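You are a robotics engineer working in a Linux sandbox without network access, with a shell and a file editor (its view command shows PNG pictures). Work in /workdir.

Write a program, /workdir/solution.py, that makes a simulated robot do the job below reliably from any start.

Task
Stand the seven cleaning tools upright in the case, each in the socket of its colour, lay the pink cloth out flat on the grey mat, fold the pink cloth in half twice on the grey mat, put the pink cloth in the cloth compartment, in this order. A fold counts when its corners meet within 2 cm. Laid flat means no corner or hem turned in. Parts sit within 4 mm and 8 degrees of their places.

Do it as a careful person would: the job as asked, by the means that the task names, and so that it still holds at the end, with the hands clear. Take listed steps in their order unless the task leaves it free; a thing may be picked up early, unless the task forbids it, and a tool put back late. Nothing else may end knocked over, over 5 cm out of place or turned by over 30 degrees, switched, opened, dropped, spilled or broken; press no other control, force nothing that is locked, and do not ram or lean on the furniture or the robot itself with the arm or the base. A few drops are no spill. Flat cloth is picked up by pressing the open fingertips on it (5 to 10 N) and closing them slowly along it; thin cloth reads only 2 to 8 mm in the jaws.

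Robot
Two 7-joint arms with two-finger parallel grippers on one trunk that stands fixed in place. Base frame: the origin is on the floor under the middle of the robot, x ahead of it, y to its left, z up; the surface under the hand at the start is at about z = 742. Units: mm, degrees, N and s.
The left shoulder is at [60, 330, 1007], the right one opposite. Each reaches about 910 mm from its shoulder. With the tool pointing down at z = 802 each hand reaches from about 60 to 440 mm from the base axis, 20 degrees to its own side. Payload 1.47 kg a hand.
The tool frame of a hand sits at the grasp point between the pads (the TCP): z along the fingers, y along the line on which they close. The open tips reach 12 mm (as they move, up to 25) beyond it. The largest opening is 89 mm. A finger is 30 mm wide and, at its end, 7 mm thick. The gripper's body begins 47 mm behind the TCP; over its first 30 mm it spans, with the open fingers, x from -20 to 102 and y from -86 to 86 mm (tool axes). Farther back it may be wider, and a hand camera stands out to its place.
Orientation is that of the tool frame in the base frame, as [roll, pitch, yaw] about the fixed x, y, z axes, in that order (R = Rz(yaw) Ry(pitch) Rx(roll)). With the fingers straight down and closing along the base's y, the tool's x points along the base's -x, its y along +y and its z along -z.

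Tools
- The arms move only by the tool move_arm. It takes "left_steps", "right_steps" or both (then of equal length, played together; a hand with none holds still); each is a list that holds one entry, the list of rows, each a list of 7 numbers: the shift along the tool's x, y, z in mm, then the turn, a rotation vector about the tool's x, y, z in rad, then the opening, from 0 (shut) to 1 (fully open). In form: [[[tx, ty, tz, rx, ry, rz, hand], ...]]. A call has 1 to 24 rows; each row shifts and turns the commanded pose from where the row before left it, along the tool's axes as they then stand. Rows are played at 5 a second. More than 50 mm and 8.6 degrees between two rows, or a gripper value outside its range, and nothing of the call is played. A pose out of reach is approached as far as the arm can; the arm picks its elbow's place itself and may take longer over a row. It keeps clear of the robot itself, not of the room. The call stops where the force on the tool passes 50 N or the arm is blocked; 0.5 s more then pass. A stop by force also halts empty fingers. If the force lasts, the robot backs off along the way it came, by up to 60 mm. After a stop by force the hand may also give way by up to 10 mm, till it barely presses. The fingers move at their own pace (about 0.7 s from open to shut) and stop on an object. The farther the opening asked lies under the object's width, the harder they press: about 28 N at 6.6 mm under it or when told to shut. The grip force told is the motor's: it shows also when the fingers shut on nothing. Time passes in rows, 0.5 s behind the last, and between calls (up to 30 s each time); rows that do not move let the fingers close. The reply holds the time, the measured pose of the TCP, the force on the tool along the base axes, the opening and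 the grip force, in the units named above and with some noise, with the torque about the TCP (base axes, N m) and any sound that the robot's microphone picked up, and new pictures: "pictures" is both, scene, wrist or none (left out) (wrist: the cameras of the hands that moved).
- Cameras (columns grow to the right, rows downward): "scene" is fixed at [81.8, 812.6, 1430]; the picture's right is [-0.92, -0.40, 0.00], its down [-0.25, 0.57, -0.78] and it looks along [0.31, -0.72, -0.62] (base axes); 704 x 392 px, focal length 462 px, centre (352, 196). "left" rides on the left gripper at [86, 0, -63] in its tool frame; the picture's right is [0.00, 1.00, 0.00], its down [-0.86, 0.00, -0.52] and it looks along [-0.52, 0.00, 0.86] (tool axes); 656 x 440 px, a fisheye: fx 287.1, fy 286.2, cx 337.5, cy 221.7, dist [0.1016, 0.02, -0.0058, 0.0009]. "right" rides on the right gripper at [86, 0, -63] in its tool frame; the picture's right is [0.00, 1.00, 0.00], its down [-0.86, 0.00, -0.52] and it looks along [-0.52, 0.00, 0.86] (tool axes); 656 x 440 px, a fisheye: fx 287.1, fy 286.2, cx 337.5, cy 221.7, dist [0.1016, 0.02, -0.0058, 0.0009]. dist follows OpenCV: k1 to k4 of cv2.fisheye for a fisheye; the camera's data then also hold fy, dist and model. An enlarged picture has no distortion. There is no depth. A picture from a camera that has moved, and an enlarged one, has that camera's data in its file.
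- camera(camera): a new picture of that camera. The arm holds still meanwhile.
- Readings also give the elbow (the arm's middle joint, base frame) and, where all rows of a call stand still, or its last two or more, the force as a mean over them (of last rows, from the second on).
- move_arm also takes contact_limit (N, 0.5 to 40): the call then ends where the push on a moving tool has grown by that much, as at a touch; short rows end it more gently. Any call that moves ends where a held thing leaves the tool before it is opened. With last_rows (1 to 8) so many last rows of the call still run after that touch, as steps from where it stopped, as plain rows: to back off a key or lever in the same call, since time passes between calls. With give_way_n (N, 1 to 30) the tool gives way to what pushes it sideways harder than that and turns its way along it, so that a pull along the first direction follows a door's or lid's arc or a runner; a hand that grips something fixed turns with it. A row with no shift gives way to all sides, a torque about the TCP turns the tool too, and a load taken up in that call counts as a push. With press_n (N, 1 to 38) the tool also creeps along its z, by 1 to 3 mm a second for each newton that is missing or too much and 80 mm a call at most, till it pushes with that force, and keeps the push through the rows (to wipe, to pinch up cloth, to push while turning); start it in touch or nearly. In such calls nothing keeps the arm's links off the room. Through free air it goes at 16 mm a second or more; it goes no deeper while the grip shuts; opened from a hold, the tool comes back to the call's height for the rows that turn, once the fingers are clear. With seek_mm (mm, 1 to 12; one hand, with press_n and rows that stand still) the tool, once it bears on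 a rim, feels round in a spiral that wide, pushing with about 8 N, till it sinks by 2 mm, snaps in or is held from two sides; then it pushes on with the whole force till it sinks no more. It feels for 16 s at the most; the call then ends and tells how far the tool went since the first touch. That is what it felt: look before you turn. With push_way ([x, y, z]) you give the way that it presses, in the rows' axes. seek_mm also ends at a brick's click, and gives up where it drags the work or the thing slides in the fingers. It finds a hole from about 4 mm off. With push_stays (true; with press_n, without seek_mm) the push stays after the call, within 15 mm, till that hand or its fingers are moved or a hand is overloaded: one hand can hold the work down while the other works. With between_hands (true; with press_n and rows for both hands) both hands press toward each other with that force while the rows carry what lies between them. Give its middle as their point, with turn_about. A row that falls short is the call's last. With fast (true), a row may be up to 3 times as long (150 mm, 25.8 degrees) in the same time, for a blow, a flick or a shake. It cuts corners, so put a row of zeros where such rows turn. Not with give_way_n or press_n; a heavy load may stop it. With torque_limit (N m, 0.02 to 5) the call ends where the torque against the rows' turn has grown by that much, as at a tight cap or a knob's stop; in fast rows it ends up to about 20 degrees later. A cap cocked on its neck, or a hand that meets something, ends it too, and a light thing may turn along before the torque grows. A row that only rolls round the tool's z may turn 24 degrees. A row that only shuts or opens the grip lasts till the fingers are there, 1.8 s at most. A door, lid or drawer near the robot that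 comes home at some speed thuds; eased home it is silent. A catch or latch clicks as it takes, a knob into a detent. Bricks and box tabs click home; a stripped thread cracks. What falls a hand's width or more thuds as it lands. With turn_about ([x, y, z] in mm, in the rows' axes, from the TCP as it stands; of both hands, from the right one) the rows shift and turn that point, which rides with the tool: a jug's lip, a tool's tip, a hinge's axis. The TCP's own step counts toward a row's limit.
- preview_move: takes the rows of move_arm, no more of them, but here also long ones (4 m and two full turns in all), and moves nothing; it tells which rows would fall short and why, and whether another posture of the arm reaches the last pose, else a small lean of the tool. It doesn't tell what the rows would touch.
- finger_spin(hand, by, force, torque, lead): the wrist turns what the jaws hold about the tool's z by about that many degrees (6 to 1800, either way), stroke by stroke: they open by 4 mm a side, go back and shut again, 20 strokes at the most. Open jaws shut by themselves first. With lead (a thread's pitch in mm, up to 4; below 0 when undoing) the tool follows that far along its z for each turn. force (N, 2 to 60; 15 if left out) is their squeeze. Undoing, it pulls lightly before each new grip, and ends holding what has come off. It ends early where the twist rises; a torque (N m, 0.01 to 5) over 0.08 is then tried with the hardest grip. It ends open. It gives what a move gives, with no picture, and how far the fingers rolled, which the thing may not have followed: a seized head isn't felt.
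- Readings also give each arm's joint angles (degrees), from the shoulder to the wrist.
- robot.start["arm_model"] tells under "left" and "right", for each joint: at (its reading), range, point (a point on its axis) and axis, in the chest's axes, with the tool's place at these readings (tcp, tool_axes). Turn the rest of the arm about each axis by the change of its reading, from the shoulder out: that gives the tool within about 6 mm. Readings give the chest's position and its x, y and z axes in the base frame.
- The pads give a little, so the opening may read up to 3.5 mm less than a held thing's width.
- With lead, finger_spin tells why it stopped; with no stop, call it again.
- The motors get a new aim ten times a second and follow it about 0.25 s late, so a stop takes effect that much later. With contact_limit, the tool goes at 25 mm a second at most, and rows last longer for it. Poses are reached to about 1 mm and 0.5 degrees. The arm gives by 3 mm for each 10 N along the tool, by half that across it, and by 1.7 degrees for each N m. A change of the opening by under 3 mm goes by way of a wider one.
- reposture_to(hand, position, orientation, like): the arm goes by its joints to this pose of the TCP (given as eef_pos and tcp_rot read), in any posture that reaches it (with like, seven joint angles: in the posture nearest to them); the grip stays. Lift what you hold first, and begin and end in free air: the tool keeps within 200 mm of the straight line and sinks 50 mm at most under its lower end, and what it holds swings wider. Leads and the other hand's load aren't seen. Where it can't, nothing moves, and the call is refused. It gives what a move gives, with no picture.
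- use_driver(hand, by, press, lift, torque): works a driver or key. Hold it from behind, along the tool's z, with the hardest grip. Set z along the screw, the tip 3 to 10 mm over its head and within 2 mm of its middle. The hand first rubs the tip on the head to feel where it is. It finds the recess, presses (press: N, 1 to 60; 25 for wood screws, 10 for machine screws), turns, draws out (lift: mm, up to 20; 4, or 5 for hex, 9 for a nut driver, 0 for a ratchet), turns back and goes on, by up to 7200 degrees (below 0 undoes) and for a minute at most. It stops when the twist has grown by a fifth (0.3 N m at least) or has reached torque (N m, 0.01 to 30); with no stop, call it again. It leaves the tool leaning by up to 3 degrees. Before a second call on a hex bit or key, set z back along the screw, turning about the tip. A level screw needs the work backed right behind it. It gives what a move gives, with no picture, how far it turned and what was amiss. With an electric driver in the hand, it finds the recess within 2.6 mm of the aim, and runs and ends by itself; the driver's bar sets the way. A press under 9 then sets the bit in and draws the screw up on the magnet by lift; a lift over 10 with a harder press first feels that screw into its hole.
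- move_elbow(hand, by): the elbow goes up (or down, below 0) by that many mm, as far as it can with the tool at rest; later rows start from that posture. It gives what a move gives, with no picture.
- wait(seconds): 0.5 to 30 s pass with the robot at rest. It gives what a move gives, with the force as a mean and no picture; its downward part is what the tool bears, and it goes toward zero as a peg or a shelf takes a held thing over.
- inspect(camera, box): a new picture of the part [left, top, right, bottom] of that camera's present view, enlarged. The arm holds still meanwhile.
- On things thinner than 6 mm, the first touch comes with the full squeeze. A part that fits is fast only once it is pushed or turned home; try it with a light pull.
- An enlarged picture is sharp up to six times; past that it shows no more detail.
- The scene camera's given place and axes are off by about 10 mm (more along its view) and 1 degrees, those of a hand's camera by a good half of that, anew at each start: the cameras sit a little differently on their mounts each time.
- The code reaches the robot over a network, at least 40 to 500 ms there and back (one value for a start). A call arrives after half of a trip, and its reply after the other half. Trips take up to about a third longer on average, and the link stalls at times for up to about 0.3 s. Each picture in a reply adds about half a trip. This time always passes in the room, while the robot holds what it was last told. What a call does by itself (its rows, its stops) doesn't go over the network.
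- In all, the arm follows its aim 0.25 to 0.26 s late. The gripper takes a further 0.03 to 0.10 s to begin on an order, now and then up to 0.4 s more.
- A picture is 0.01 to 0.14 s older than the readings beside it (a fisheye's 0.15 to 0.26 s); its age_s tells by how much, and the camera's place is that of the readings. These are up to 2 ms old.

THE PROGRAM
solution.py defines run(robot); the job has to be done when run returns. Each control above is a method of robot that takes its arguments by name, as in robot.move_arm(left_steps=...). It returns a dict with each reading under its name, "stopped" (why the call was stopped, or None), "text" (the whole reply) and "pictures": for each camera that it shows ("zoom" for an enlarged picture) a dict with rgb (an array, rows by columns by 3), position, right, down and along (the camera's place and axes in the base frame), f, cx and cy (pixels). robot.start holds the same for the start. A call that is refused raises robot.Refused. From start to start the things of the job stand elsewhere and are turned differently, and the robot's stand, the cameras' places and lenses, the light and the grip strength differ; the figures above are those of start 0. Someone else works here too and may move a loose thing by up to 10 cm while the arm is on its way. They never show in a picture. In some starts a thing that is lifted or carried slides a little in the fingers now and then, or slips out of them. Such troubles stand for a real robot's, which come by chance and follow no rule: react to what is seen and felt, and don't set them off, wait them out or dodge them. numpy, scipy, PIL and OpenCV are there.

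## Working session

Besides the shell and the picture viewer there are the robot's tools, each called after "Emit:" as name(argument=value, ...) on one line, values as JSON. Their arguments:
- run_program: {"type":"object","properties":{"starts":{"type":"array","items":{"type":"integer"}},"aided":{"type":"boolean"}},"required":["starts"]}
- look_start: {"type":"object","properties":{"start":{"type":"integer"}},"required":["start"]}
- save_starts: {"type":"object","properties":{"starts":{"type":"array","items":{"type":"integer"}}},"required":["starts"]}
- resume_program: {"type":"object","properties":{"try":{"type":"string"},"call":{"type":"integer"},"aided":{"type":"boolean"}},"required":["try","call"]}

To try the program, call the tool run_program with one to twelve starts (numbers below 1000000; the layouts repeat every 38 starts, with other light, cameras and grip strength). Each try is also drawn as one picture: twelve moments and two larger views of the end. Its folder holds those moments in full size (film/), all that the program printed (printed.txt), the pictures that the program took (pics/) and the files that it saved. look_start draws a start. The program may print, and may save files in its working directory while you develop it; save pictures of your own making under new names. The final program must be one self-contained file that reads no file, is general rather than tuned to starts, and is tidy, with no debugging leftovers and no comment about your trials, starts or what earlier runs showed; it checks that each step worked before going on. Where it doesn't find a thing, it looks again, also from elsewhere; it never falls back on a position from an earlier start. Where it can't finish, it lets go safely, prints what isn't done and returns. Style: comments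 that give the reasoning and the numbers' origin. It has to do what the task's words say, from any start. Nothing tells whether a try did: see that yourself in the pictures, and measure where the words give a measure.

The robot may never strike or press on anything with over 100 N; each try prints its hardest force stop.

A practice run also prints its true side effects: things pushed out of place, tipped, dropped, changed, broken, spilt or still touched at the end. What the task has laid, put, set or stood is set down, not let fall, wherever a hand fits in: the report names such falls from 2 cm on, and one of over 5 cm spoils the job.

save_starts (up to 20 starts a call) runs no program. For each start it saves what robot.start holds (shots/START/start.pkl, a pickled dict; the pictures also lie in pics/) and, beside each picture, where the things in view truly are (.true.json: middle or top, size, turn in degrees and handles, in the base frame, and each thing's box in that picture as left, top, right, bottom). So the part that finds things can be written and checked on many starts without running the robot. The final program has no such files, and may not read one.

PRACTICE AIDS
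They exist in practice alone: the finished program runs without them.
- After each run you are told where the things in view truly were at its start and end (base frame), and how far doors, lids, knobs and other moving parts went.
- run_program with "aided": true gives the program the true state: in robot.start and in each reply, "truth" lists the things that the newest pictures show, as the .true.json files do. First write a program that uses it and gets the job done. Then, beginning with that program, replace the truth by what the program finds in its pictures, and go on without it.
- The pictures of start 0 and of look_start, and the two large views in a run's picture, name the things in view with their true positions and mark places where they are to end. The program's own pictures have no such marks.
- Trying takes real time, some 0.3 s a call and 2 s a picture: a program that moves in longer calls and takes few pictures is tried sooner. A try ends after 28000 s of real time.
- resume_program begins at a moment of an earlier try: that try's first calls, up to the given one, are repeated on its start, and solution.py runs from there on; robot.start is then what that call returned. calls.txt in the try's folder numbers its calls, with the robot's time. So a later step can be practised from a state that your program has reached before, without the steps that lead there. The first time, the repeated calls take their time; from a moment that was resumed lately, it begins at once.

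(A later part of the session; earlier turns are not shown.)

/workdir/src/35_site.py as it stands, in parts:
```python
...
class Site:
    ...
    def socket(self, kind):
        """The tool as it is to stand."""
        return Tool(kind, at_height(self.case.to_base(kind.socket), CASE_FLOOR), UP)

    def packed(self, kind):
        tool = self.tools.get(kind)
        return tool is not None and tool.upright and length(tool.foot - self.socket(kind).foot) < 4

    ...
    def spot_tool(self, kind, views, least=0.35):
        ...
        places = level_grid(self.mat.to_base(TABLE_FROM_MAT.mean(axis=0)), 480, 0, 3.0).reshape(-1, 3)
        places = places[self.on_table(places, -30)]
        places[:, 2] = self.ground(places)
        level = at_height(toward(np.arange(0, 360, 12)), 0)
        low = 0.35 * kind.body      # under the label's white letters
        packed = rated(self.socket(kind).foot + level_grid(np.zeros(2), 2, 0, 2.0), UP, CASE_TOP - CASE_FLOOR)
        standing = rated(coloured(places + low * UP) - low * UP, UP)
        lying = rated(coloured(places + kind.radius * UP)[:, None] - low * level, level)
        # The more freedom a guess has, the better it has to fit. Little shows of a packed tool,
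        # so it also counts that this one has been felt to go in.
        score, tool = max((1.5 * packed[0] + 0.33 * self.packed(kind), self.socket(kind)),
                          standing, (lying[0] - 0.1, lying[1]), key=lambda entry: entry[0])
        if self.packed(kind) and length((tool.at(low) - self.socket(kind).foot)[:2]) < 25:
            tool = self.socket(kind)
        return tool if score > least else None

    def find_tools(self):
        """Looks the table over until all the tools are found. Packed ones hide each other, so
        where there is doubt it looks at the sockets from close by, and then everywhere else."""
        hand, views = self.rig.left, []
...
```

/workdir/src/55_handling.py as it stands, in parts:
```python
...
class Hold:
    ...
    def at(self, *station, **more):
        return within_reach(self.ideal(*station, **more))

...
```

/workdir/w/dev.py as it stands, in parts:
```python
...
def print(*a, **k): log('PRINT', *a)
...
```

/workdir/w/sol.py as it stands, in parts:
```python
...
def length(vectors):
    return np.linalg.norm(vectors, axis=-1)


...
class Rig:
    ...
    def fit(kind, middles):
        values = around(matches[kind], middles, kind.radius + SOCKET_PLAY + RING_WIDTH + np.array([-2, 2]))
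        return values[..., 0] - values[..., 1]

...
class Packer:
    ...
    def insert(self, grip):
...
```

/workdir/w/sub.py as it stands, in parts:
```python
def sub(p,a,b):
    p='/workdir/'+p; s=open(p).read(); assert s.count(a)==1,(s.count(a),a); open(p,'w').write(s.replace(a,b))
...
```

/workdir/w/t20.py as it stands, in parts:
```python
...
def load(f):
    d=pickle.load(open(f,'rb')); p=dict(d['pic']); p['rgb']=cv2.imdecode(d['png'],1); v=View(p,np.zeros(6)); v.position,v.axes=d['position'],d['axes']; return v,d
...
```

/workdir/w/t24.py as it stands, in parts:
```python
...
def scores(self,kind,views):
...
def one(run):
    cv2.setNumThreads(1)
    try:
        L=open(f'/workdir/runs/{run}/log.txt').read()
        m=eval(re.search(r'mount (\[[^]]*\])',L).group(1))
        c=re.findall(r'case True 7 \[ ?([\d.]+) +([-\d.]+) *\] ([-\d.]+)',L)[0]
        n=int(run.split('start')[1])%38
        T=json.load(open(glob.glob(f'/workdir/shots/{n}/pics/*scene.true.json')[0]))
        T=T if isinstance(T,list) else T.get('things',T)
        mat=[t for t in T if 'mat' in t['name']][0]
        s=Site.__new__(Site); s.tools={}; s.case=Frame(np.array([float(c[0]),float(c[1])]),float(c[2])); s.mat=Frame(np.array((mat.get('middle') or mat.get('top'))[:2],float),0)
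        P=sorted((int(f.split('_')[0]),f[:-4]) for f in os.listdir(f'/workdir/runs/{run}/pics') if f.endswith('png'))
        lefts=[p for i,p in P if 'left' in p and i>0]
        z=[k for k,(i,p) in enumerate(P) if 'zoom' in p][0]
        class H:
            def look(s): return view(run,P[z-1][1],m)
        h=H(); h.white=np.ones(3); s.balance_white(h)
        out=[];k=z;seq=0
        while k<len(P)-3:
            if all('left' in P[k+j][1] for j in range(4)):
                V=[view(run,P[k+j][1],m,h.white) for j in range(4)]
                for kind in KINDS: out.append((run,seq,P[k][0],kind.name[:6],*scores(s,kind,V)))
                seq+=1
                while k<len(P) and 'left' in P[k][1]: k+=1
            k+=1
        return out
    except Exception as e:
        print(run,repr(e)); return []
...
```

```bash
cd /workdir/w; sed -i "s/(mat.get('middle') or mat.get('top'))/(mat.get('centre') or mat.get('top'))/" t24.py; time OMP_NUM_THREADS=1 python3 t24.py 077 081 086 087; python3 - <<'E'
import pickle,numpy as np
R=pickle.load(open('/workdir/w/scores.pkl','rb'))
for k in sorted({r[3] for r in R}):
    a=np.array([r[4:] for r in R if r[3]==k and r[1]==0]); b=np.array([r[4:] for r in R if r[3]==k and r[2]>190])
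    el=lambda a: np.maximum(a[:,1]*(a[:,2]>25),(a[:,4]-.1)*(a[:,5]>25))
    q=lambda x: np.percentile(x,[0,5,50,95,100]).round(2)
    print(k,len(a),len(b),'EMPTY packed',q(a[:,0]),'else',q(el(a)),'| FULL packed',q(b[:,0]),'else',q(el(b)))
for r in R:
    if r[2]>190 and max(r[5]*(r[6]>25),(r[8]-.1)*(r[9]>25))>.35: print([round(x,2) if isinstance(x,float) else x for x in r])
E
```

```text
077_start55 IndexError('list index out of range')
077_start51 IndexError('list index out of range')
081_start55 IndexError('list index out of range')
1043
blue s 45 98 EMPTY packed [0.19 0.24 0.28 0.4  0.44] else [0.83 0.85 0.96 1.   1.  ] | FULL packed [0.23 0.49 0.79 0.94 0.95] else [0.   0.   0.   0.66 0.99]
green  45 98 EMPTY packed [0.   0.01 0.14 0.29 0.4 ] else [0.63 0.65 0.85 0.97 0.98] | FULL packed [0.23 0.32 0.66 0.86 0.89] else [0.   0.   0.   0.4  0.41]
orange 45 98 EMPTY packed [0.19 0.21 0.29 0.42 0.44] else [0.75 0.83 0.95 0.99 0.99] | FULL packed [0.17 0.3  0.83 0.95 0.98] else [0.   0.   0.   0.87 0.98]
purple 45 98 EMPTY packed [0.12 0.12 0.25 0.45 0.49] else [0.83 0.88 0.98 1.   1.  ] | FULL packed [0.11 0.28 0.6  0.8  0.95] else [0.   0.   0.   0.44 0.57]
red ai 45 98 EMPTY packed [0.14 0.22 0.26 0.37 0.43] else [0.73 0.87 0.94 0.98 1.  ] | FULL packed [0.1  0.13 0.8  0.93 0.97] else [0.   0.   0.   0.96 0.99]
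teal l 45 98 EMPTY packed [0.25 0.26 0.3  0.39 0.44] else [0.66 0.73 0.88 0.98 1.  ] | FULL packed [0.16 0.2  0.75 0.89 0.91] else [0.   0.   0.   0.57 0.98]
yellow 45 98 EMPTY packed [0.26 0.27 0.35 0.55 0.62] else [0.79 0.84 0.91 0.97 0.98] | FULL packed [0.33 0.43 0.79 0.96 0.97] else [0.   0.   0.   0.46 0.78]
['077_start41', 1, 231, 'yellow', 0.85, 0.55, 3.66, 770.0, 0.55, 35.79, 740.0]
['077_start41', 1, 231, 'blue s', 0.78, 0.71, 2.64, 770.0, 0.47, 45.81, 740.0]
['077_start71', 1, 233, 'yellow', 0.75, 0.61, 5.97, 770.0, 0.52, 308.07, 740.0]
['077_start71', 2, 490, 'yellow', 0.76, 0.6, 9.36, 770.0, 0.51, 309.06, 740.0]
['077_start49', 1, 236, 'green ', 0.81, 0.56, 19.9, 770.0, 0.51, 35.89, 770.0]
['077_start49', 1, 236, 'blue s', 0.87, 0.7, 6.75, 770.0, 0.65, 32.4, 740.0]
['077_start49', 1, 236, 'teal l', 0.67, 0.61, 6.34, 770.0, 0.54, 27.94, 770.0]
['077_start63', 2, 203, 'blue s', 0.23, 0.99, 377.28, 740.0, 0.88, 389.34, 740.0]
['077_start63', 2, 203, 'teal l', 0.35, 0.63, 323.81, 740.0, 0.59, 337.02, 740.0]
['077_start63', 2, 203, 'orange', 0.34, 0.97, 522.18, 742.0, 0.77, 536.44, 742.0]
['077_start63', 2, 203, 'red ai', 0.12, 0.96, 342.0, 740.0, 0.74, 354.3, 740.0]
['077_start63', 3, 233, 'blue s', 0.23, 0.99, 377.28, 740.0, 0.89, 388.38, 740.0]
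['077_start63', 3, 233, 'teal l', 0.36, 0.7, 323.81, 740.0, 0.63, 339.39, 740.0]
['077_start63', 3, 233, 'orange', 0.32, 0.96, 524.1, 742.0, 0.79, 536.44, 742.0]
['077_start63', 3, 233, 'red ai', 0.12, 0.97, 343.47, 740.0, 0.74, 354.3, 740.0]
['077_start63', 4, 293, 'orange', 0.34, 0.98, 524.1, 742.0, 0.81, 542.63, 740.0]
['077_start63', 4, 293, 'red ai', 0.12, 0.97, 342.0, 740.0, 0.74, 355.93, 740.0]
['077_start63', 5, 350, 'teal l', 0.7, 0.59, 7.88, 770.0, 0.58, 43.63, 740.0]
['077_start63', 5, 350, 'red ai', 0.1, 0.96, 342.0, 740.0, 0.75, 358.45, 740.0]
['077_start63', 6, 386, 'teal l', 0.64, 0.56, 11.64, 770.0, 0.6, 43.63, 740.0]
['077_start63', 6, 386, 'red ai', 0.11, 0.96, 342.0, 740.0, 0.75, 354.3, 740.0]
['077_start63', 7, 422, 'teal l', 0.69, 0.58, 6.52, 770.0, 0.58, 35.98, 740.0]
['077_start63', 7, 422, 'red ai', 0.13, 0.95, 342.0, 740.0, 0.77, 354.3, 740.0]
['077_start63', 8, 460, 'teal l', 0.64, 0.56, 7.88, 770.0, 0.57, 35.98, 740.0]
['077_start60', 1, 234, 'yellow', 0.89, 0.63, 1.8, 770.0, 0.53, 28.81, 740.0]
['077_start60', 2, 519, 'yellow', 0.89, 0.63, 1.8, 770.0, 0.52, 29.22, 740.0]
['077_start74', 3, 291, 'purple', 0.72, 0.76, 3.92, 770.0, 0.54, 29.15, 770.0]
['077_start74', 3, 291, 'blue s', 0.83, 0.71, 30.56, 740.0, 0.77, 39.99, 740.0]
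['077_start74', 4, 615, 'purple', 0.73, 0.8, 3.92, 770.0, 0.54, 29.15, 770.0]
['077_start74', 4, 615, 'blue s', 0.84, 0.72, 6.76, 770.0, 0.77, 39.99, 740.0]
['077_start58', 1, 222, 'green ', 0.74, 0.4, 22.03, 770.0, 0.48, 37.1, 770.0]
['077_start58', 1, 222, 'purple', 0.58, 0.58, 2.22, 770.0, 0.5, 37.17, 740.0]
['077_start58', 1, 222, 'blue s', 0.88, 0.66, 31.23, 740.0, 0.76, 4.04, 770.0]
['077_start58', 1, 222, 'red ai', 0.21, 0.64, 356.62, 740.0, 0.95, 341.93, 740.0]
['077_start58', 2, 253, 'red ai', 0.22, 0.99, 318.1, 740.0, 0.64, 300.62, 740.0]
['077_start58', 3, 290, 'green ', 0.78, 0.4, 17.37, 770.0, 0.47, 26.29, 770.0]
['077_start58', 3, 290, 'blue s', 0.91, 0.7, 31.23, 740.0, 0.77, 4.04, 770.0]
['077_start40', 1, 241, 'red ai', 0.6, 0.68, 13.44, 770.0, 0.49, 33.06, 770.0]
['077_start40', 2, 459, 'green ', 0.65, 0.35, 27.75, 770.0, 0.32, 26.11, 770.0]
['081_start51', 1, 245, 'purple', 0.77, 0.73, 10.74, 770.0, 0.67, 30.62, 740.0]
['081_start51', 1, 245, 'red ai', 0.76, 0.67, 1.47, 770.0, 0.54, 36.95, 740.0]
['081_start51', 2, 597, 'purple', 0.78, 0.83, 7.85, 770.0, 0.61, 27.66, 740.0]
['081_start73', 1, 240, 'teal l', 0.74, 0.62, 12.8, 770.0, 0.65, 32.24, 740.0]
['081_start73', 2, 470, 'teal l', 0.73, 0.61, 10.89, 770.0, 0.62, 32.24, 740.0]
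['081_start65', 1, 242, 'red ai', 0.88, 0.68, 7.07, 770.0, 0.48, 28.49, 770.0]
['081_start44', 1, 241, 'red ai', 0.81, 0.71, 11.74, 770.0, 0.58, 29.93, 770.0]
['081_start46', 1, 238, 'green ', 0.86, 0.52, 18.66, 770.0, 0.51, 35.71, 770.0]
['081_start46', 1, 238, 'red ai', 0.82, 0.64, 4.29, 770.0, 0.52, 30.36, 740.0]
['081_start46', 2, 466, 'green ', 0.85, 0.47, 18.66, 770.0, 0.5, 35.71, 770.0]
['081_start42', 1, 241, 'red ai', 0.88, 0.68, 6.15, 770.0, 0.5, 27.51, 770.0]
['081_start57', 2, 215, 'purple', 0.76, 0.72, 4.8, 770.0, 0.65, 27.77, 770.0]
['081_start57', 2, 215, 'teal l', 0.25, 0.82, 352.07, 740.0, 0.76, 368.3, 740.0]
['081_start57', 2, 215, 'orange', 0.23, 0.93, 418.66, 740.0, 0.47, 437.48, 740.0]
['081_start57', 2, 215, 'red ai', 0.17, 0.92, 306.65, 740.0, 0.6, 311.55, 740.0]
['081_start57', 3, 299, 'blue s', 0.78, 0.75, 9.47, 770.0, 0.69, 36.92, 740.0]
['081_start57', 6, 436, 'blue s', 0.79, 0.77, 9.47, 770.0, 0.71, 36.92, 740.0]
['081_start60', 1, 241, 'yellow', 0.9, 0.62, 1.94, 770.0, 0.54, 32.21, 740.0]
['081_start60', 2, 469, 'yellow', 0.86, 0.63, 1.94, 770.0, 0.52, 28.87, 740.0]
['086_start70', 1, 220, 'orange', 0.3, 0.47, 340.89, 740.0, 0.93, 344.2, 740.0]
['086_start70', 1, 220, 'red ai', 0.23, 0.96, 344.38, 740.0, 0.73, 367.79, 740.0]
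['086_start70', 2, 268, 'orange', 0.28, 0.48, 350.02, 740.0, 0.94, 349.04, 740.0]
['086_start70', 2, 268, 'red ai', 0.22, 0.96, 344.38, 740.0, 0.74, 370.72, 740.0]
['086_start70', 3, 312, 'orange', 0.29, 0.88, 347.77, 740.0, 0.72, 369.37, 740.0]
['086_start70', 3, 312, 'red ai', 0.22, 0.95, 344.38, 740.0, 0.75, 367.79, 740.0]
['086_start50', 1, 243, 'red ai', 0.89, 0.65, 3.87, 770.0, 0.69, 30.07, 740.0]
['086_start61', 1, 242, 'green ', 0.69, 0.39, 22.87, 770.0, 0.46, 38.76, 770.0]
['086_start95', 1, 201, 'teal l', 0.16, 0.81, 339.79, 740.0, 0.64, 353.09, 740.0]
['086_start95', 1, 201, 'orange', 0.17, 0.87, 421.35, 740.0, 0.49, 430.7, 740.0]
['086_start95', 1, 201, 'red ai', 0.16, 0.9, 306.87, 740.0, 0.6, 314.62, 740.0]
['086_start95', 2, 231, 'blue s', 0.42, 0.79, 10.89, 770.0, 0.69, 38.63, 740.0]
['086_start95', 2, 231, 'teal l', 0.17, 0.98, 134.27, 746.0, 0.78, 145.16, 746.0]
['086_start95', 2, 231, 'orange', 0.17, 0.87, 421.35, 740.0, 0.49, 413.39, 740.0]
['086_start95', 2, 231, 'red ai', 0.18, 0.91, 306.87, 740.0, 0.61, 308.77, 740.0]
['086_start95', 3, 313, 'purple', 0.31, 0.56, 14.69, 770.0, 0.54, 26.16, 770.0]
['086_start52', 1, 236, 'blue s', 0.92, 0.73, 2.57, 770.0, 0.65, 30.91, 770.0]
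['086_start48', 1, 241, 'green ', 0.78, 0.49, 15.6, 770.0, 0.49, 34.21, 770.0]
['086_start48', 1, 241, 'red ai', 0.79, 0.64, 6.86, 770.0, 0.62, 38.42, 740.0]
['086_start48', 2, 288, 'red ai', 0.81, 0.63, 6.86, 770.0, 0.64, 38.42, 740.0]
['086_start48', 3, 343, 'green ', 0.8, 0.46, 13.09, 770.0, 0.51, 34.24, 770.0]
['086_start48', 3, 343, 'red ai', 0.8, 0.62, 6.86, 770.0, 0.67, 35.56, 740.0]
['086_start48', 4, 387, 'red ai', 0.81, 0.61, 6.86, 770.0, 0.64, 35.56, 740.0]
['086_start48', 5, 432, 'red ai', 0.79, 0.64, 6.86, 770.0, 0.68, 35.56, 740.0]
['086_start48', 6, 476, 'red ai', 0.82, 0.61, 6.86, 770.0, 0.65, 35.56, 740.0]
['086_start48', 7, 514, 'green ', 0.79, 0.48, 17.19, 770.0, 0.5, 34.21, 770.0]
['086_start48', 7, 514, 'red ai', 0.8, 0.62, 6.86, 770.0, 0.67, 35.56, 740.0]
['086_start48', 8, 558, 'green ', 0.86, 0.46, 13.09, 770.0, 0.51, 34.21, 770.0]
['086_start48', 8, 558, 'red ai', 0.8, 0.63, 6.86, 770.0, 0.6, 39.39, 740.0]
['086_start59', 1, 243, 'yellow', 0.94, 0.64, 3.19, 770.0, 0.59, 267.37, 740.0]
['086_start92', 1, 244, 'green ', 0.84, 0.42, 11.6, 770.0, 0.46, 28.88, 770.0]
['087_start69', 1, 217, 'yellow', 0.33, 0.77, 70.83, 740.0, 0.6, 63.16, 740.0]
['087_start69', 2, 650, 'yellow', 0.33, 0.78, 70.83, 740.0, 0.59, 63.16, 740.0]
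['087_start68', 1, 241, 'yellow', 0.95, 0.64, 3.62, 770.0, 0.51, 32.56, 740.0]
['087_start68', 1, 241, 'blue s', 0.83, 0.79, 1.65, 770.0, 0.58, 35.12, 740.0]
['087_start68', 2, 455, 'yellow', 0.95, 0.6, 6.02, 770.0, 0.5, 32.56, 740.0]
['087_start68', 2, 455, 'blue s', 0.81, 0.73, 1.65, 770.0, 0.52, 38.12, 740.0]
['087_start72', 1, 236, 'teal l', 0.82, 0.54, 5.44, 770.0, 0.57, 37.24, 740.0]
['087_start72', 2, 471, 'yellow', 0.9, 0.61, 2.68, 770.0, 0.47, 28.52, 740.0]
['087_start72', 2, 471, 'teal l', 0.79, 0.55, 5.44, 770.0, 0.56, 28.07, 740.0]
['087_start45', 1, 237, 'green ', 0.73, 0.42, 21.26, 770.0, 0.45, 38.14, 770.0]
['087_start66', 1, 243, 'green ', 0.28, 0.61, 23.94, 770.0, 0.51, 28.18, 770.0]
['087_start66', 1, 243, 'yellow', 0.34, 0.66, 20.62, 770.0, 0.59, 27.08, 770.0]
['087_start66', 1, 243, 'teal l', 0.68, 0.58, 12.25, 770.0, 0.59, 30.31, 740.0]
['087_start66', 2, 478, 'green ', 0.23, 0.57, 24.44, 770.0, 0.48, 28.18, 770.0]
['087_start66', 2, 478, 'yellow', 0.36, 0.66, 16.42, 770.0, 0.59, 27.08, 770.0]
['087_start66', 2, 478, 'teal l', 0.67, 0.57, 12.25, 770.0, 0.62, 30.88, 740.0]
['087_start88', 1, 240, 'red ai', 0.82, 0.66, 4.13, 770.0, 0.67, 34.86, 740.0]
['087_start88', 2, 534, 'blue s', 0.93, 0.77, 6.72, 770.0, 0.65, 28.06, 740.0]
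['087_start88', 2, 534, 'red ai', 0.82, 0.67, 4.13, 770.0, 0.67, 40.6, 740.0]
['087_start67', 1, 235, 'yellow', 0.92, 0.62, 2.12, 770.0, 0.55, 29.27, 740.0]
['087_start67', 2, 597, 'yellow', 0.86, 0.62, 0.88, 770.0, 0.53, 29.27, 740.0]
['087_start130', 1, 245, 'blue s', 0.9, 0.82, 4.36, 770.0, 0.69, 35.63, 740.0]
real	4m19.768s
user	7m27.129s
sys	0m11.806s
```

```bash
cd /workdir; cat w/sub.py; python3 - <<'E'
import sys; sys.path.insert(0,'w')
from sub import sub
sub('src/35_site.py','''        # The more freedom a guess has, the better it has to fit. Little shows of a packed tool,
        # so it also counts that this one has been felt to go in.
        score, tool = max((1.5 * packed[0] + 0.33 * self.packed(kind), self.socket(kind)),
                          standing, (lying[0] - 0.1, lying[1]), key=lambda entry: entry[0])
        if self.packed(kind) and length((tool.at(low) - self.socket(kind).foot)[:2]) < 25:
            tool = self.socket(kind)
        return tool if score > least else None
''','''        # The more freedom a guess has, the better it has to fit.
        score, tool = max(packed, standing, (lying[0] - 0.1, lying[1]), key=lambda entry: entry[0])
        offset = length((tool.at(low) - self.socket(kind).foot)[:2])
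        # Little shows of a packed tool, and it may pass for a loose one near its socket. So one
        # that has been felt to go in counts as packed unless it is plainly seen elsewhere.
        if self.packed(kind) and (score < 0.6 or offset < 50):
            return self.socket(kind)
        if offset < 25:     # the ring of an empty socket has the same colour, and scores up to 0.62
            return self.socket(kind) if score > 0.65 else None
        return tool if score > least else None
''')
E
grep -n -B14 -A12 "fell short" runs/087_start64/log.txt | cut -c1-210 | head -70
```

```text
def sub(p,a,b):
    p='/workdir/'+p; s=open(p).read(); assert s.count(a)==1,(s.count(a),a); open(p,'w').write(s.replace(a,b))
def between(p,a,b,new):
    p='/workdir/'+p; s=open(p).read(); i=s.index(a); j=s.index(b,i) if b else len(s); open(p,'w').write(s[:i]+new+s[j:])
302-[332 518s] FOLDED max 10 [[-161, 62, 1], [-161, 57, 6], [-151, -215, -11], [-161, -211, -12]] top 27.0
303-[333 519s]   . e_arm 2  1r L [572.3  -7.5 946.1] F[-0.9  0.  -0.3] g20.0/0 J[ 17  51   6  51  30 100 -64]  
304-[334 523s]   . e_arm 19  4r L [ 359.7  499.3 1032.9] F[-0.4 -0.4  0.9] g88.9/0 J[ -3 -28 -22 131 -10  76   5]  
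305-[335 524s]   . elbow 0  1r R [ 578.1 -256.5  867.7] F[-1.   0.2 -0.1] g19.5/0 J[ 13  57 -25  54  31 115 -92]  
306-[336 528s]   . e_arm 14  3r R [ 497.8  -92.3 1078.7] F[ 0.7 -0.3  0.6] g88.8/0 J[ 57  -8 -27 110  -4  63   3]  
307-[339 529s] outline area 0.46 open 0.46 top 769.0 truth [[399, 5, 743], [399, 0, 748], [409, -272, 731], [399, -268, 730]]
308-[339 529s] folded? 1 [126.1 286.5 125.9 271. ] [8.8 6.8 0.4 5.2]
309-[339 529s] flip [446.3   5.3] [0. 1.] 257.03
310-[340 530s]   . e_arm 1  1r R [ 497.9  -92.3 1078.6] F[ 0.4 -0.6 -0.5] g88.8/0 J[ 57  -8 -27 110  -4  63   3]  
311-[341 533s]   . e_arm 13  2r R [ 447.4 -290.4  843.4] F[-0.1 -0.2 -1.4] g61.8/0 J[  98  -36 -119  134   34   59  -45]  
312-[342 538s]   . e_arm 22  7r R [ 444.9 -271.8  750.5] F[0.7 0.4 5.9] g4.4/9 J[ 108  -50 -130  132   29   47  -50]  
313-[343 538s] scooped 4.4 max 11 [[-161, 62, 1], [-161, 57, 6], [-152, -220, 6], [-160, -214, 0]] top 27.0
314-[345 544s]   . e_arm 24  17r R [447.7 -64.4 828.8] F[-0.1 -0.2 -0.7] g2.7/5 J[ 175  -69 -100   93  -72  118   84]  
315-[346 544s]   . e_arm 7  3r R [447.9 -63.6 828.1] F[-0.4  0.4  0.8] g2.7/5 J[175 -78 -93  92 -80 127  86]  
316:[346 544s] PRINT Setback: the right arm fell short
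317-[347 545s]   . e_arm 1  1r L [ 359.8  499.2 1033.1] F[ 0.5 -0.4 -0.5] g88.9/0 J[ -3 -28 -22 131 -10  76   5]  
318-[348 550s]   . e_arm 24  13r R [ 596.1   10.3 1124.4] F[ 0.2 -0.2  0.5] g2.7/5 J[171 -65 -66  65 -84 107  63]  
319-[349 552s]   . e_arm 24  3r R [ 638.2   37.6 1124.8] F[ 0.3 -0.5  0. ] g2.7/5 J[176 -53 -92  56 -66  89  56]  
320:[349 552s] PRINT While letting go: the right arm fell short
321-[350 552s]   . e_arm 1  2r L [ 359.8  499.3 1033. ] F[-0.6  0.4 -0.2] g88.9/0 J[ -3 -28 -22 131 -10  76   5]  
322-[351 553s]   . e_arm 24  1r R [ 638.3   37.6 1124.8] F[ 0.2  0.1 -0.4] g2.7/5 J[176 -53 -92  57 -66  88  56]  
323:[351 553s] PRINT While letting go: the right arm fell short
324-[352 554s]   . e_arm 1  1r L [ 359.8  499.3 1033.1] F[-0.7 -0.5  0.3] g88.9/0 J[ -3 -28 -22 131 -10  76   5]  
325-[353 555s]   . e_arm 24  1r R [ 638.3   37.6 1124.8] F[ 0.  -0.4  0.1] g2.7/6 J[176 -53 -92  57 -66  88  56]  
326:[353 555s] PRINT While letting go: the right arm fell short
327-[354 556s]   . e_arm 5  4r R [ 497.1  -92.  1079.5] F[-0.7 -0.3 -0.1] g89.0/0 J[132 -57 -64 106 -59  92  39]  
328-[357 557s] outline area 0.22 open 0.21 top 800.0 truth [[655, 9, 743], [633, 12, 743], [547, 12, 743], [561, 5, 743]]
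329-[357 557s] folded? 1 [142.8 129.4 168.7  95.8] [12.9 31.1  9.5  8.8]
330-[357 557s] flat? 0.22 [142.8 129.4 168.7  95.8] [12.9 31.1  9.5  8.8]
331-[358 559s]   . e_arm 1  1r R [ 499.3  -90.3 1080.7] F[-0.1 -0.3  0. ] g89.0/0 J[133 -56 -65 104 -58  92  39]  
332-[361 560s] outline area 0.22 open 0.21 top 800.0 truth [[655, 9, 743], [633, 12, 743], [547, 12, 743], [561, 5, 743]]
333-[362 562s]   . elbow 0  2r R [ 499.4  -89.7 1080.8] F[-0.3 -0.1  0.3] g89.0/0 J[ 65  -8 -34 109  -5  64   4]  
334-[363 564s]   . e_arm 4  1r R [471.6 -53.4 987.2] F[0.2 1.2 0.1] g89.0/0 J[ 59 -16 -28 145 -21  13  15]  
335-[366 567s]   . e_arm 5  2r R [ 655.7  -82.6 1014. ] F[-0.3  0.7  0.8] g89.0/0 J[ 36  43 -44  60  55  94 -35]  
336-[369 570s]   . elbow 0  1r R [ 655.7  -82.6 1014.1] F[ 0.5 -0.1  0.7] g89.0/0 J[ 36  43 -44  60  55  94 -35]  
337-[370 572s]   . e_arm 7  2r R [ 512.4  136.  1010.4] F[-1.   0.   0.1] g89.0/0 J[ 88  50 -62  63  16  80   5]  
338-[372 574s] anchor right 1 [618.8 -12.6]
```

```bash
cd /workdir; grep -n -B12 -A3 "fell short" runs/087_start69/log.txt | cut -c1-330 | head -40
```

```text
337-[382 662s]   . e_arm 1  1r R [ 564.6  -26.5 1015.8] F[ 0.  -0.7  0. ] g88.8/0 J[ 53  31 -18  70 -16  88  21]  
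338-[383 664s]   . e_arm 7  2r R [755.2 -83.6 839.2] F[-0.2  0.2 -0.3] g45.4/0 J[ 29  57 -15  57   8  57  26]  
339-[384 665s]   . e_arm 1  1r L [ 360.6  500.9 1032.5] F[-0.3 -0.1  1.2] g88.4/0 J[ -7 -28 -18 131  -9  76   4]  
340-[385 669s]   . e_arm 16  2r L [488.6 -50.6 837.4] F[ 0.3 -0.4  0.5] g44.7/0 J[ 34  22  12 117 -51  33  90]  
341-[388 672s]   . e_arm 4  1r L [505.4 -52.4 785.5] F[-0.2  0.2 -0.2] g44.7/0 J[ 36  30   8 114 -58  28  96] R [738.4 -82.2 783.9] F[ 0.5  0.3 -0.3] g45.4/0 J[ 31  57 -15  66   8  48  26]  
342-[389 673s]   . e_arm 2  2r L [504.1 -52.2 774.6] F[-0.1 -0.2  0.1] g44.7/0 J[ 37  31   7 114 -60  27  98] R [739.5 -82.2 772.3] F[ 0.3 -0.5 -0.3] g45.4/0 J[ 30  58 -14  66   8  47  27]  
343-[390 675s]   . e_arm 8 {'press_n': 8.0} 5r L [508.5 -52.8 770.2] F[-2.8  2.2  8.9] M[  0 -10   2] rot[28.2  0.2] g45.7/2 J[ 37  32   7 113 -60  27  98] R [741.  -81.3 768.9] F[-4.5 -0.2  7.1] M[ -5 -17  -2] rot[12.  0.] g45.6/1 J[ 30  59 -14  65   8  47  27]  
344-[391 680s]   . e_arm 12 {'press_n': 8.0} 14r L [509.7 -56.8 771.4] F[-0.9 -2.   8.6] M[-4  0 -1] rot[28.3  1.1] g9.5/27 J[ 37  32   7 112 -60  26  98] R [743.  -81.1 771.5] F[-1.4  0.8  8.6] M[  4 -11  -2] rot[12.4 -0.5] g3.5/28 J[ 30  59 -14  65   8  46  26]  
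345-[392 682s]   . e_arm 4  6r L [510.2 -52.3 794.5] F[ 0.2  0.1 -0.4] g9.2/27 J[ 35  29   9 114 -57  28  94] R [741.5 -82.3 793.9] F[ 0.4  0.2 -0.6] g2.5/28 J[ 30  56 -14  65   8  49  26]  
346-[392 682s] pinched l 9.2 corner [-33.7 -15.3  14.2]
347-[392 682s] pinched r 2.5 corner [ -1.1 -34.6  17.7]
348-[393 684s]   . e_arm 24  9r L [ 503.9 -109.4  963.7] F[0.2 0.3 0.1] g9.2/26 J[ 36  20  17  99 -38  51  76] R [ 722.7 -141.9  979.5] F[-0.9 -0.4  0. ] g2.5/28 J[ 28  37 -16  67   5  66  22]  
349:[393 684s] PRINT Setback: the left arm fell short
350-[394 685s]   . e_arm 24  3r L [ 504.4 -109.1  964.3] F[-0.1 -0.4  0.3] g9.2/27 J[ 35  20  18  98 -36  52  74] R [ 722.9 -142.9  987.5] F[ 0.9 -0.1 -0.1] g2.5/28 J[ 27  38 -16  64   6  68  21]  
351:[394 685s] PRINT While letting go: the left arm fell short
352-[395 692s]   . e_arm 24  25r L [ 403.8 -137.8  779.3] F[-0.6 -1.2  0.2] g9.2/27 J[  5  58  63  97 -58  63  90] R [ 615.4 -170.4  800.1] F[ 0.1  0.4 -0.6] g2.5/27 J[ 28  33 -14 101  11  47  17]  
353-[396 694s]   . e_arm 4  6r L [ 404.2 -137.4  789.3] F[ 0.4 -0.4  0.1] g20.2/0 J[  5  57  64  97 -57  64  89] R [ 615.9 -170.7  809.8] F[1.  0.3 0.3] g20.3/0 J[ 28  32 -14 101  10  48  17]  
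354-[397 695s]   . e_arm 4  2r L [ 403.3 -138.1  869.2] F[-0.3  0.7  0.8] g20.2/0 J[  3  51  70  95 -50  71  86] R [ 614.6 -170.9  890.7] F[0.6 0.6 0.3] g20.3/0 J[ 29  25 -16  97   8  59  19]  
```

```bash
cd /workdir; for d in runs/08[1-7]*; do grep -A8 "\] flip " $d/log.txt | awk -v d=${d#runs/} '/\] flip/{printf "\n%s %s ", d,$4} /e_arm|elbow/{ if (match($0,/R \[.*J\[[^]]*\]/)) { s=substr($0,RSTART,RLENGTH); sub(/.*J\[/,"",s); sub(/\]/,"",s); split(s,a," "); printf "%s(%s,%s,%s) ", ($4=="elbow"?"E":""),a[1],a[2],a[3]} }'; done | head -60; echo; sed -n '/def let_go/,/^$/p' src/60_cloth.py; grep -n "arm_model" -r w/*.py | head
```

```text
081_start38 [353.8 (3,-44,16) (-5,21,-40) (-9,35,-32) (18,18,32) (31,42,27) (38,48,27) (36,40,30) 
081_start42 [494.4 (27,2,0) (-1,27,-22) (-2,40,-18) (62,46,-23) (61,74,-22) (64,72,-22) (68,58,-23) 
081_start44 [433.1 (41,-15,-8) (26,32,-53) (21,44,-44) E(-22,33,1) (36,38,18) (48,61,14) (54,67,13) 
081_start46 [448.8 (5,-11,17) (-14,23,-17) (-15,36,-13) (42,32,4) (50,54,3) (54,65,2) (55,58,1) 
081_start51 [356.1 (23,-42,3) (13,35,-59) (9,46,-48) E(-30,32,-8) (-1,27,53) (19,49,43) (28,54,42) 
081_start55 [428.5 (48,-12,-21) (20,37,-56) (16,49,-47) E(-25,35,-2) (29,30,21) (41,52,17) (48,61,16) 
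081_start60 [496.1 (33,-6,-14) (-4,39,-35) (-4,49,-31) E(-20,44,-12) (46,32,-9) (52,52,-9) (54,61,-8) 
081_start73 [448.8 (45,-7,-15) (24,29,-52) (19,43,-42) E(-1,35,-21) (54,39,-6) (58,63,-7) (62,66,-6) 
087_start45 [445.2 (12,-15,6) (-10,29,-29) (-10,41,-26) (44,23,-4) (53,48,-6) (56,56,-5) (57,48,-5) 
087_start64 [446.3 (57,-8,-27) (98,-36,-119) (108,-50,-130) (175,-69,-100) (175,-78,-93) 
087_start66 [396.7 (24,-23,-2) (8,33,-52) (5,46,-44) E(-28,35,-9) (13,25,35) (27,46,31) (34,54,31) 
087_start67 [393.2 (31,-20,-4) (20,28,-58) (14,42,-46) E(-16,31,-16) (23,29,29) (36,51,26) (44,60,24) 
087_start68 [435.2 (46,-16,-13) (30,33,-58) (25,46,-48) E(2,35,-24) (54,36,-5) (59,61,-6) (62,67,-6) 
087_start69 [493.8 (23,-5,-5) (-9,36,-28) (-10,46,-23) (64,35,-30) (65,56,-27) (64,63,-25) (65,56,-26) 
087_start72 [397.6 (26,-23,-4) (8,33,-52) (4,46,-44) E(-28,34,-10) (12,26,36) (28,48,30) (35,55,30) 
087_start75 [446.3 (22,-10,3) (0,27,-32) (-2,40,-27) (59,33,-17) (62,54,-15) (63,64,-14) (64,57,-15) 
087_start88 [391. (-8,-26,24) (-23,24,-16) (-23,36,-13) (17,21,30) (30,42,26) (36,49,27) (36,40,28) 
087_start91 [447. (27,-11,-3) (4,29,-38) (2,40,-32) (63,32,-21) (65,54,-19) (65,63,-17) (65,56,-18) 
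087_start94 [360.3 (29,-41,-2) (76,-37,-117) (85,-49,-129) (43,17,5) (50,38,6) (54,45,7) (54,37,7) 
    def let_go(self):
        """Lays what the hands hold on the mat and takes them clear. It is lowered on a slope,
        since it would coil up into a tight heap if it came straight down."""
        rig, mat = self.rig, self.site.mat
        hands = [hand for hand in rig.hands if self.holding(hand)]
        for hand in rig.hands:
            if hand not in hands:
                rig.move(hand.to(gap=max(hand.asked_gap, 20)))
                rig.rest(hand)
        if hands:
            middle = np.mean([hand.tip for hand in hands], axis=0)
            way, height = (np.array([115, -115 * hands[0].side]), 360) if len(hands) == 1 else (np.array([100, 0]), 240)
            stations = at_height(middle, MAT_Z + height), at_height(mat.middle + way, MAT_Z + height), at_height(mat.middle - way, MAT_Z + 22)
            rig.move(*(together({hand: hand.tip_pose(hand.tip - middle + station, hand.pose.yaw) for hand in hands}, stride=20)
                       for station in stations))
            self.release(hands)
        for hand in hands:
            rig.rest(hand)
```

```bash
cd /workdir; grep -n -i -B2 -A22 "stow" w/hooks.py | cut -c1-220 | head -90; grep -h -A3 "\] flip " runs/087_start6[678]/log.txt | cut -c1-150; grep -n "COMPARTMENT\|CASE_" src/10_base.py
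```

```text
12-_hook(Folder,'scoop',lambda r,s,p:(rel(s.site,'scooped %.1f'%s.rig.right.gap,s.site.mat),shot(s.rig.right.look())))
13-_hook(Folder,'fold_again',lambda r,s,o:rel(s.site,'FOLDED',s.site.mat))
14:_hook(Folder,'tuck_in',lambda r,s:log('STOWED',r,cspread(),(s.site.case.to_local(ctruth())-COMPARTMENT_AT).round().tolist()))
15-def tipshot(h): pass
16-def _limit(s,*a):
17-    if _SIM[0]>LIMIT: raise TimeoutError
18-_pre(Folder,'spread',_limit); _pre(Folder,'draw_out',_limit)
19-LIMIT=9999
20-_hook(Folder,'pat',lambda r,s,h,fr,*a:a or rel(s.site,'PATTED',s.site.mat))
21-def _hang(s,hold,g,path):
22-    if path==PACKET_PATH: s.rig.settle(); keep(s.rig.left.look(),s.rig.left,'h')
23-_pre(Handler,'lay',_hang)
[360 715s] flip [396.7 -91.8] [0. 1.] 257.23
[361 717s]   . e_arm 1  1r R [ 445.3 -178.8 1079.8] F[0.3 0.9 1.2] g89.0/0 J[ 24 -23  -2 125  -1  65   1]  
[362 721s]   . e_arm 13  2r R [ 395.2 -388.7  838.6] F[ 0.1  0.3 -0.9] g62.4/0 J[  8  33 -52 126  58 103 -78]  
[363 726s]   . e_arm 22  10r R [ 398.3 -371.4  753.5] F[-0.9  0.9  5.7] g2.7/28 J[  5  46 -44 124  66 100 -86]  
--
[478 766s] flip [393.2 -45.4] [0. 1.] 257.45
[479 767s]   . e_arm 1  1r R [ 445.2 -138.  1080.8] F[ 0.1  0.5 -0.1] g89.1/0 J[ 31 -20  -4 122  -2  65   2]  
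[480 770s]   . e_arm 13  2r R [ 384.  -340.7  837.5] F[-0.5 -0.5 -0.1] g62.1/0 J[ 20  28 -58 136  62  99 -78]  
[481 775s]   . e_arm 22  7r R [ 383.1 -324.5  754.2] F[-0.5  1.1  5.6] g2.9/26 J[ 14  42 -46 133  72  97 -87]  
--
[341 600s] flip [435.2   5.8] [0. 1.] 256.99
[342 602s]   . e_arm 1  1r R [ 449.2  -92.9 1080.3] F[-0.3  0.7 -0.1] g88.8/0 J[ 46 -16 -13 118  -4  64   4]  
[343 605s]   . e_arm 13  2r R [ 434.9 -290.6  840.6] F[-0.6  0.1 -0.2] g61.9/0 J[ 30  33 -58 131  72 101 -72]  
[344 610s]   . e_arm 22  7r R [ 434.1 -273.2  753.6] F[-0.9  1.6  5.5] g2.3/25 J[ 25  46 -48 129  81 100 -81]  
26:CASE_SIZE = np.array([298.0, 188.0])
27:CASE_TOP = 770.0
28:CASE_FLOOR = 746.0
29:COMPARTMENT_AT = np.array([55.0, 0.0])     # in the case's axes, x along its length
30:COMPARTMENT_SIZE = 180.0
```

```bash
cd /workdir; grep -A40 "\] stow " runs/087_start72/log.txt | sed -E 's/J\[[^]]*\]//g' | cut -c1-200 | head -40; cat w/exp25.py w/res.py w/cfg.py
```

```text
[376 621s] stow [1] [567.4 184.7] -50.53 61.34 45.0 1 [np.float64(3.0)] [np.float64(9.0), np.float64(3.0), np.float64(0.0), np.float64(0.0), np.float64(0.0), np.float64(0.0)]
[377 624s]   . e_arm 1  2r L [ 426.6  178.9 1058.7] F[ 1.  -0.2 -0.4] g88.8/0   
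[378 626s]   . e_arm 10  2r L [ 364.7 -110.9  838.2] F[-0.9 -0.5  0.1] g83.6/0   
[381 629s]   . e_arm 4  1r L [ 370.6 -116.9  817.6] F[0.4 0.6 0.1] g0.0/21   
[382 630s]   . e_arm 2  1r L [ 372.  -117.1  783.2] F[ 0.6 -1.2  0.5] g0.0/21   
[383 631s]   . e_arm 2  5r L [ 369.7 -116.9  773. ] F[0.4 0.  0.3] g0.0/22   
[384 633s]   . e_arm 8 {'press_n': 5.0} 7r L [ 369.9 -117.3  770.6] F[-0.8  2.   5.8] M[ 0 -6  6] rot[-3.  0.] g0.0/22   
[385 635s]   . e_arm 8  3r L [ 370.3 -116.7  820.7] F[-0.4 -0.8 -0.4] g83.9/0   
[386 635s] PATTED max 10 [[-159, 65, 11], [-161, 65, 1], [-159, 65, 3], [-157, 64, 6]] top 29.0
[387 637s]   . e_arm 4  2r L [350.2 -91.9 772.4] F[-0.5 -0.7 -0.6] g83.9/0   
[388 638s]   . e_arm 2  1r L [351.1 -92.7 761.6] F[ 0.6  0.2 -0.3] g83.9/0   
[389 640s]   . e_arm 8 {'press_n': 3.0} 2r L [350.8 -92.  757. ] F[-1.1  1.4  2.4] M[ 2  5 -3] rot[-2.9 -0. ] g83.9/0   
[390 642s]   . e_arm 5 {'press_n': 3.0} 3r L [ 366.1 -110.1  756.7] F[-1.7  2.6  4.2] M[1 2 0] rot[-3.  0.] g84.2/1   
[391 643s]   . e_arm 4 {'press_n': 8.0} 4r L [ 366.2 -110.4  756.2] F[-4.3  5.7  8.8] M[ 2  2 -4] rot[-2.8 -0.1] g85.2/3   
[392 648s]   . e_arm 12 {'press_n': 8.0} 20r L [ 366.  -114.7  767.9] F[-3.1 -1.7  6.9] M[-5 10  3] rot[-2.6  0. ] g6.4/17   
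[393 649s]   . e_arm 4  10r L [ 366.  -110.3  792.4] F[-1.   0.3  0.2] g6.4/17   
[393 649s] pinched l 6.4 corner [-15.4  -6.4   7.3]
[394 652s]   . e_arm 13  16r L [ 421.9 -176.9 1052.7] F[ 0.4  0.7 -0.1] g6.4/17   
[398 654s] hang max 32 [[67, -1, 310], [72, 7, 279], [62, -1, 301], [68, 2, 308]] top 321.0
[399 655s]   . elbow 0  4r L [ 421.9 -176.9 1052.4] F[ 0.6 -0.7 -0.5] g6.4/16   
[400 661s]   . e_arm 24  30r L [ 658.4  280.8 1044.7] F[ 0.6  0.1 -0.2] g5.3/28   
[401 666s]   . e_arm 24  28r L [590.9 145.4 779.8] F[-0.6 -0.3 -0.1] g5.3/28   
[402 668s]   . e_arm 1  7r L [586.8 138.2 775.1] F[0.3 0.4 2. ] g5.3/28   
[403 669s]   . e_arm 4  7r L [586.4 138.2 784.5] F[-0.9 -0.8  0. ] g20.2/0   
[404 671s]   . e_arm 4  3r L [586.7 139.3 864.5] F[ 0.  -0.1  0.6] g20.2/0   
[405 673s]   . e_arm 4  1r L [590.3 144.7 823. ] F[ 0.3  0.3 -0.1] g0.0/23   
[406 674s]   . e_arm 3  2r L [590.1 144.5 786.7] F[0.  0.  0.2] g0.0/23   
[407 675s]   . e_arm 1  2r L [590.9 145.5 777.3] F[0.5 0.5 0.2] g0.0/23   
[408 677s]   . e_arm 8 {'press_n': 5.0} 8r L [590.3 145.3 775.8] F[-0.8  0.2  5.7] M[2 3 2] rot[-3.1  0.1] g0.0/23   
[409 679s]   . e_arm 8  4r L [589.4 144.8 823.4] F[-0.8 -0.9  0.2] g83.7/0   
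[410 681s]   . e_arm 3  1r L [588.7 145.4 949.5] F[-0.6  0.6 -0.1] g83.7/0   
[411 683s]   . e_arm 9  2r L [ 358.7  499.5 1031.1] F[-0.4 -0.1  0.4] g88.2/0   
[412 685s]   . e_arm 8  2r R [ 445.2 -181.6 1080.4] F[-0.5 -0.5 -0.8] g88.8/0   
[415 689s]   . e_arm 8  2r R [ 359.  -500.  1031.7] F[ 0.7 -0.5  0. ] g88.8/0   
[416 692s]   . e_arm 8  2r L [551.4 215.8 994.6] F[ 0.3 -0.1  0. ] g88.2/0   
[418 693s] outline area 0.2 open 0.23 top 777.0 truth [[595, 127, 760], [566, 108, 748], [567, 110, 753], [568, 122, 756]]
[418 693s] stowed? [126.2 121.2 133.5 112. ] [2.7 2.7 5.4 0.8] -14.49
[418 693s] STOWED True ([5, 12, 16, 27, 33, 36], [18.0, 6.0, 11.0, 14.0]) [[-45.0, -63.0], [-78.0, -73.0], [-76.0, -72.0], [-72.0, -60.0]]
[419 696s]   . e_arm 8  2r L [ 360.2  496.5 1028.3] F[ 0.1 -0.2  0.4] g88.2/0   
[420 700s]   . e_arm 9  3r L [ 428.4  180.4 1060.6] F[-0.3  0.   0. ] g88.2/0   
def run(robot):
    site=resumed(robot,*CFG); f=Folder(site); rig=site.rig; hand=rig.left
    def near(name):
        hold,goal=_HOLD[0]; rel(site,name,goal); rig.settle(); shot(hand.look_closely(level_grid(goal.to_base((10,0)),50,752,50)))
    _hook(Handler,'lay',lambda *a:near('ST laid')); _hook(Handler,'release',lambda *a:near('ST released'))
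    _hook(Folder,'pat',lambda r,s,h,fr,*a:a and near('ST patted'))
    try:
        o=f.look(); f.trails=[180,90]; f.stow(o); f.tuck_in()
    except Exception:
        log(traceback.format_exc())
def resumed(robot, mounts, mat, case):
    rig=Rig(Spy(robot)); site=Site(rig)
    for h,m in zip(rig.hands,mounts): h.mount=np.array(m)
    site.mat=Frame(np.array(mat,float),0); site.case=Frame(np.array(case[:2],float),case[2]); site.tools={k:site.socket(k) for k in KINDS}
    rig.robot.camera(camera='scene'); site.tools.update({k:Tool(k,at_height(TRUTH[k.name]['centre'],TRUTH[k.name]['foot_top_z'][0]),UP) for k in KINDS if k.name in TRUTH})
    return site
CFG=([[4.55, 6.32, 8.73, -0.13, 0.51, -1.38], [1.26, 6.89, -6.73, -0.18, 0.92, -0.99]], [560.0, -155.0], [618.0, 244.0, -94.0])
PATH=((110,305,-45),(110,187,-45),(165,184,-45),(160,168,-45),(135,135,-40),(80,75,-30),(25,30,-15),(0,12,-5))
```

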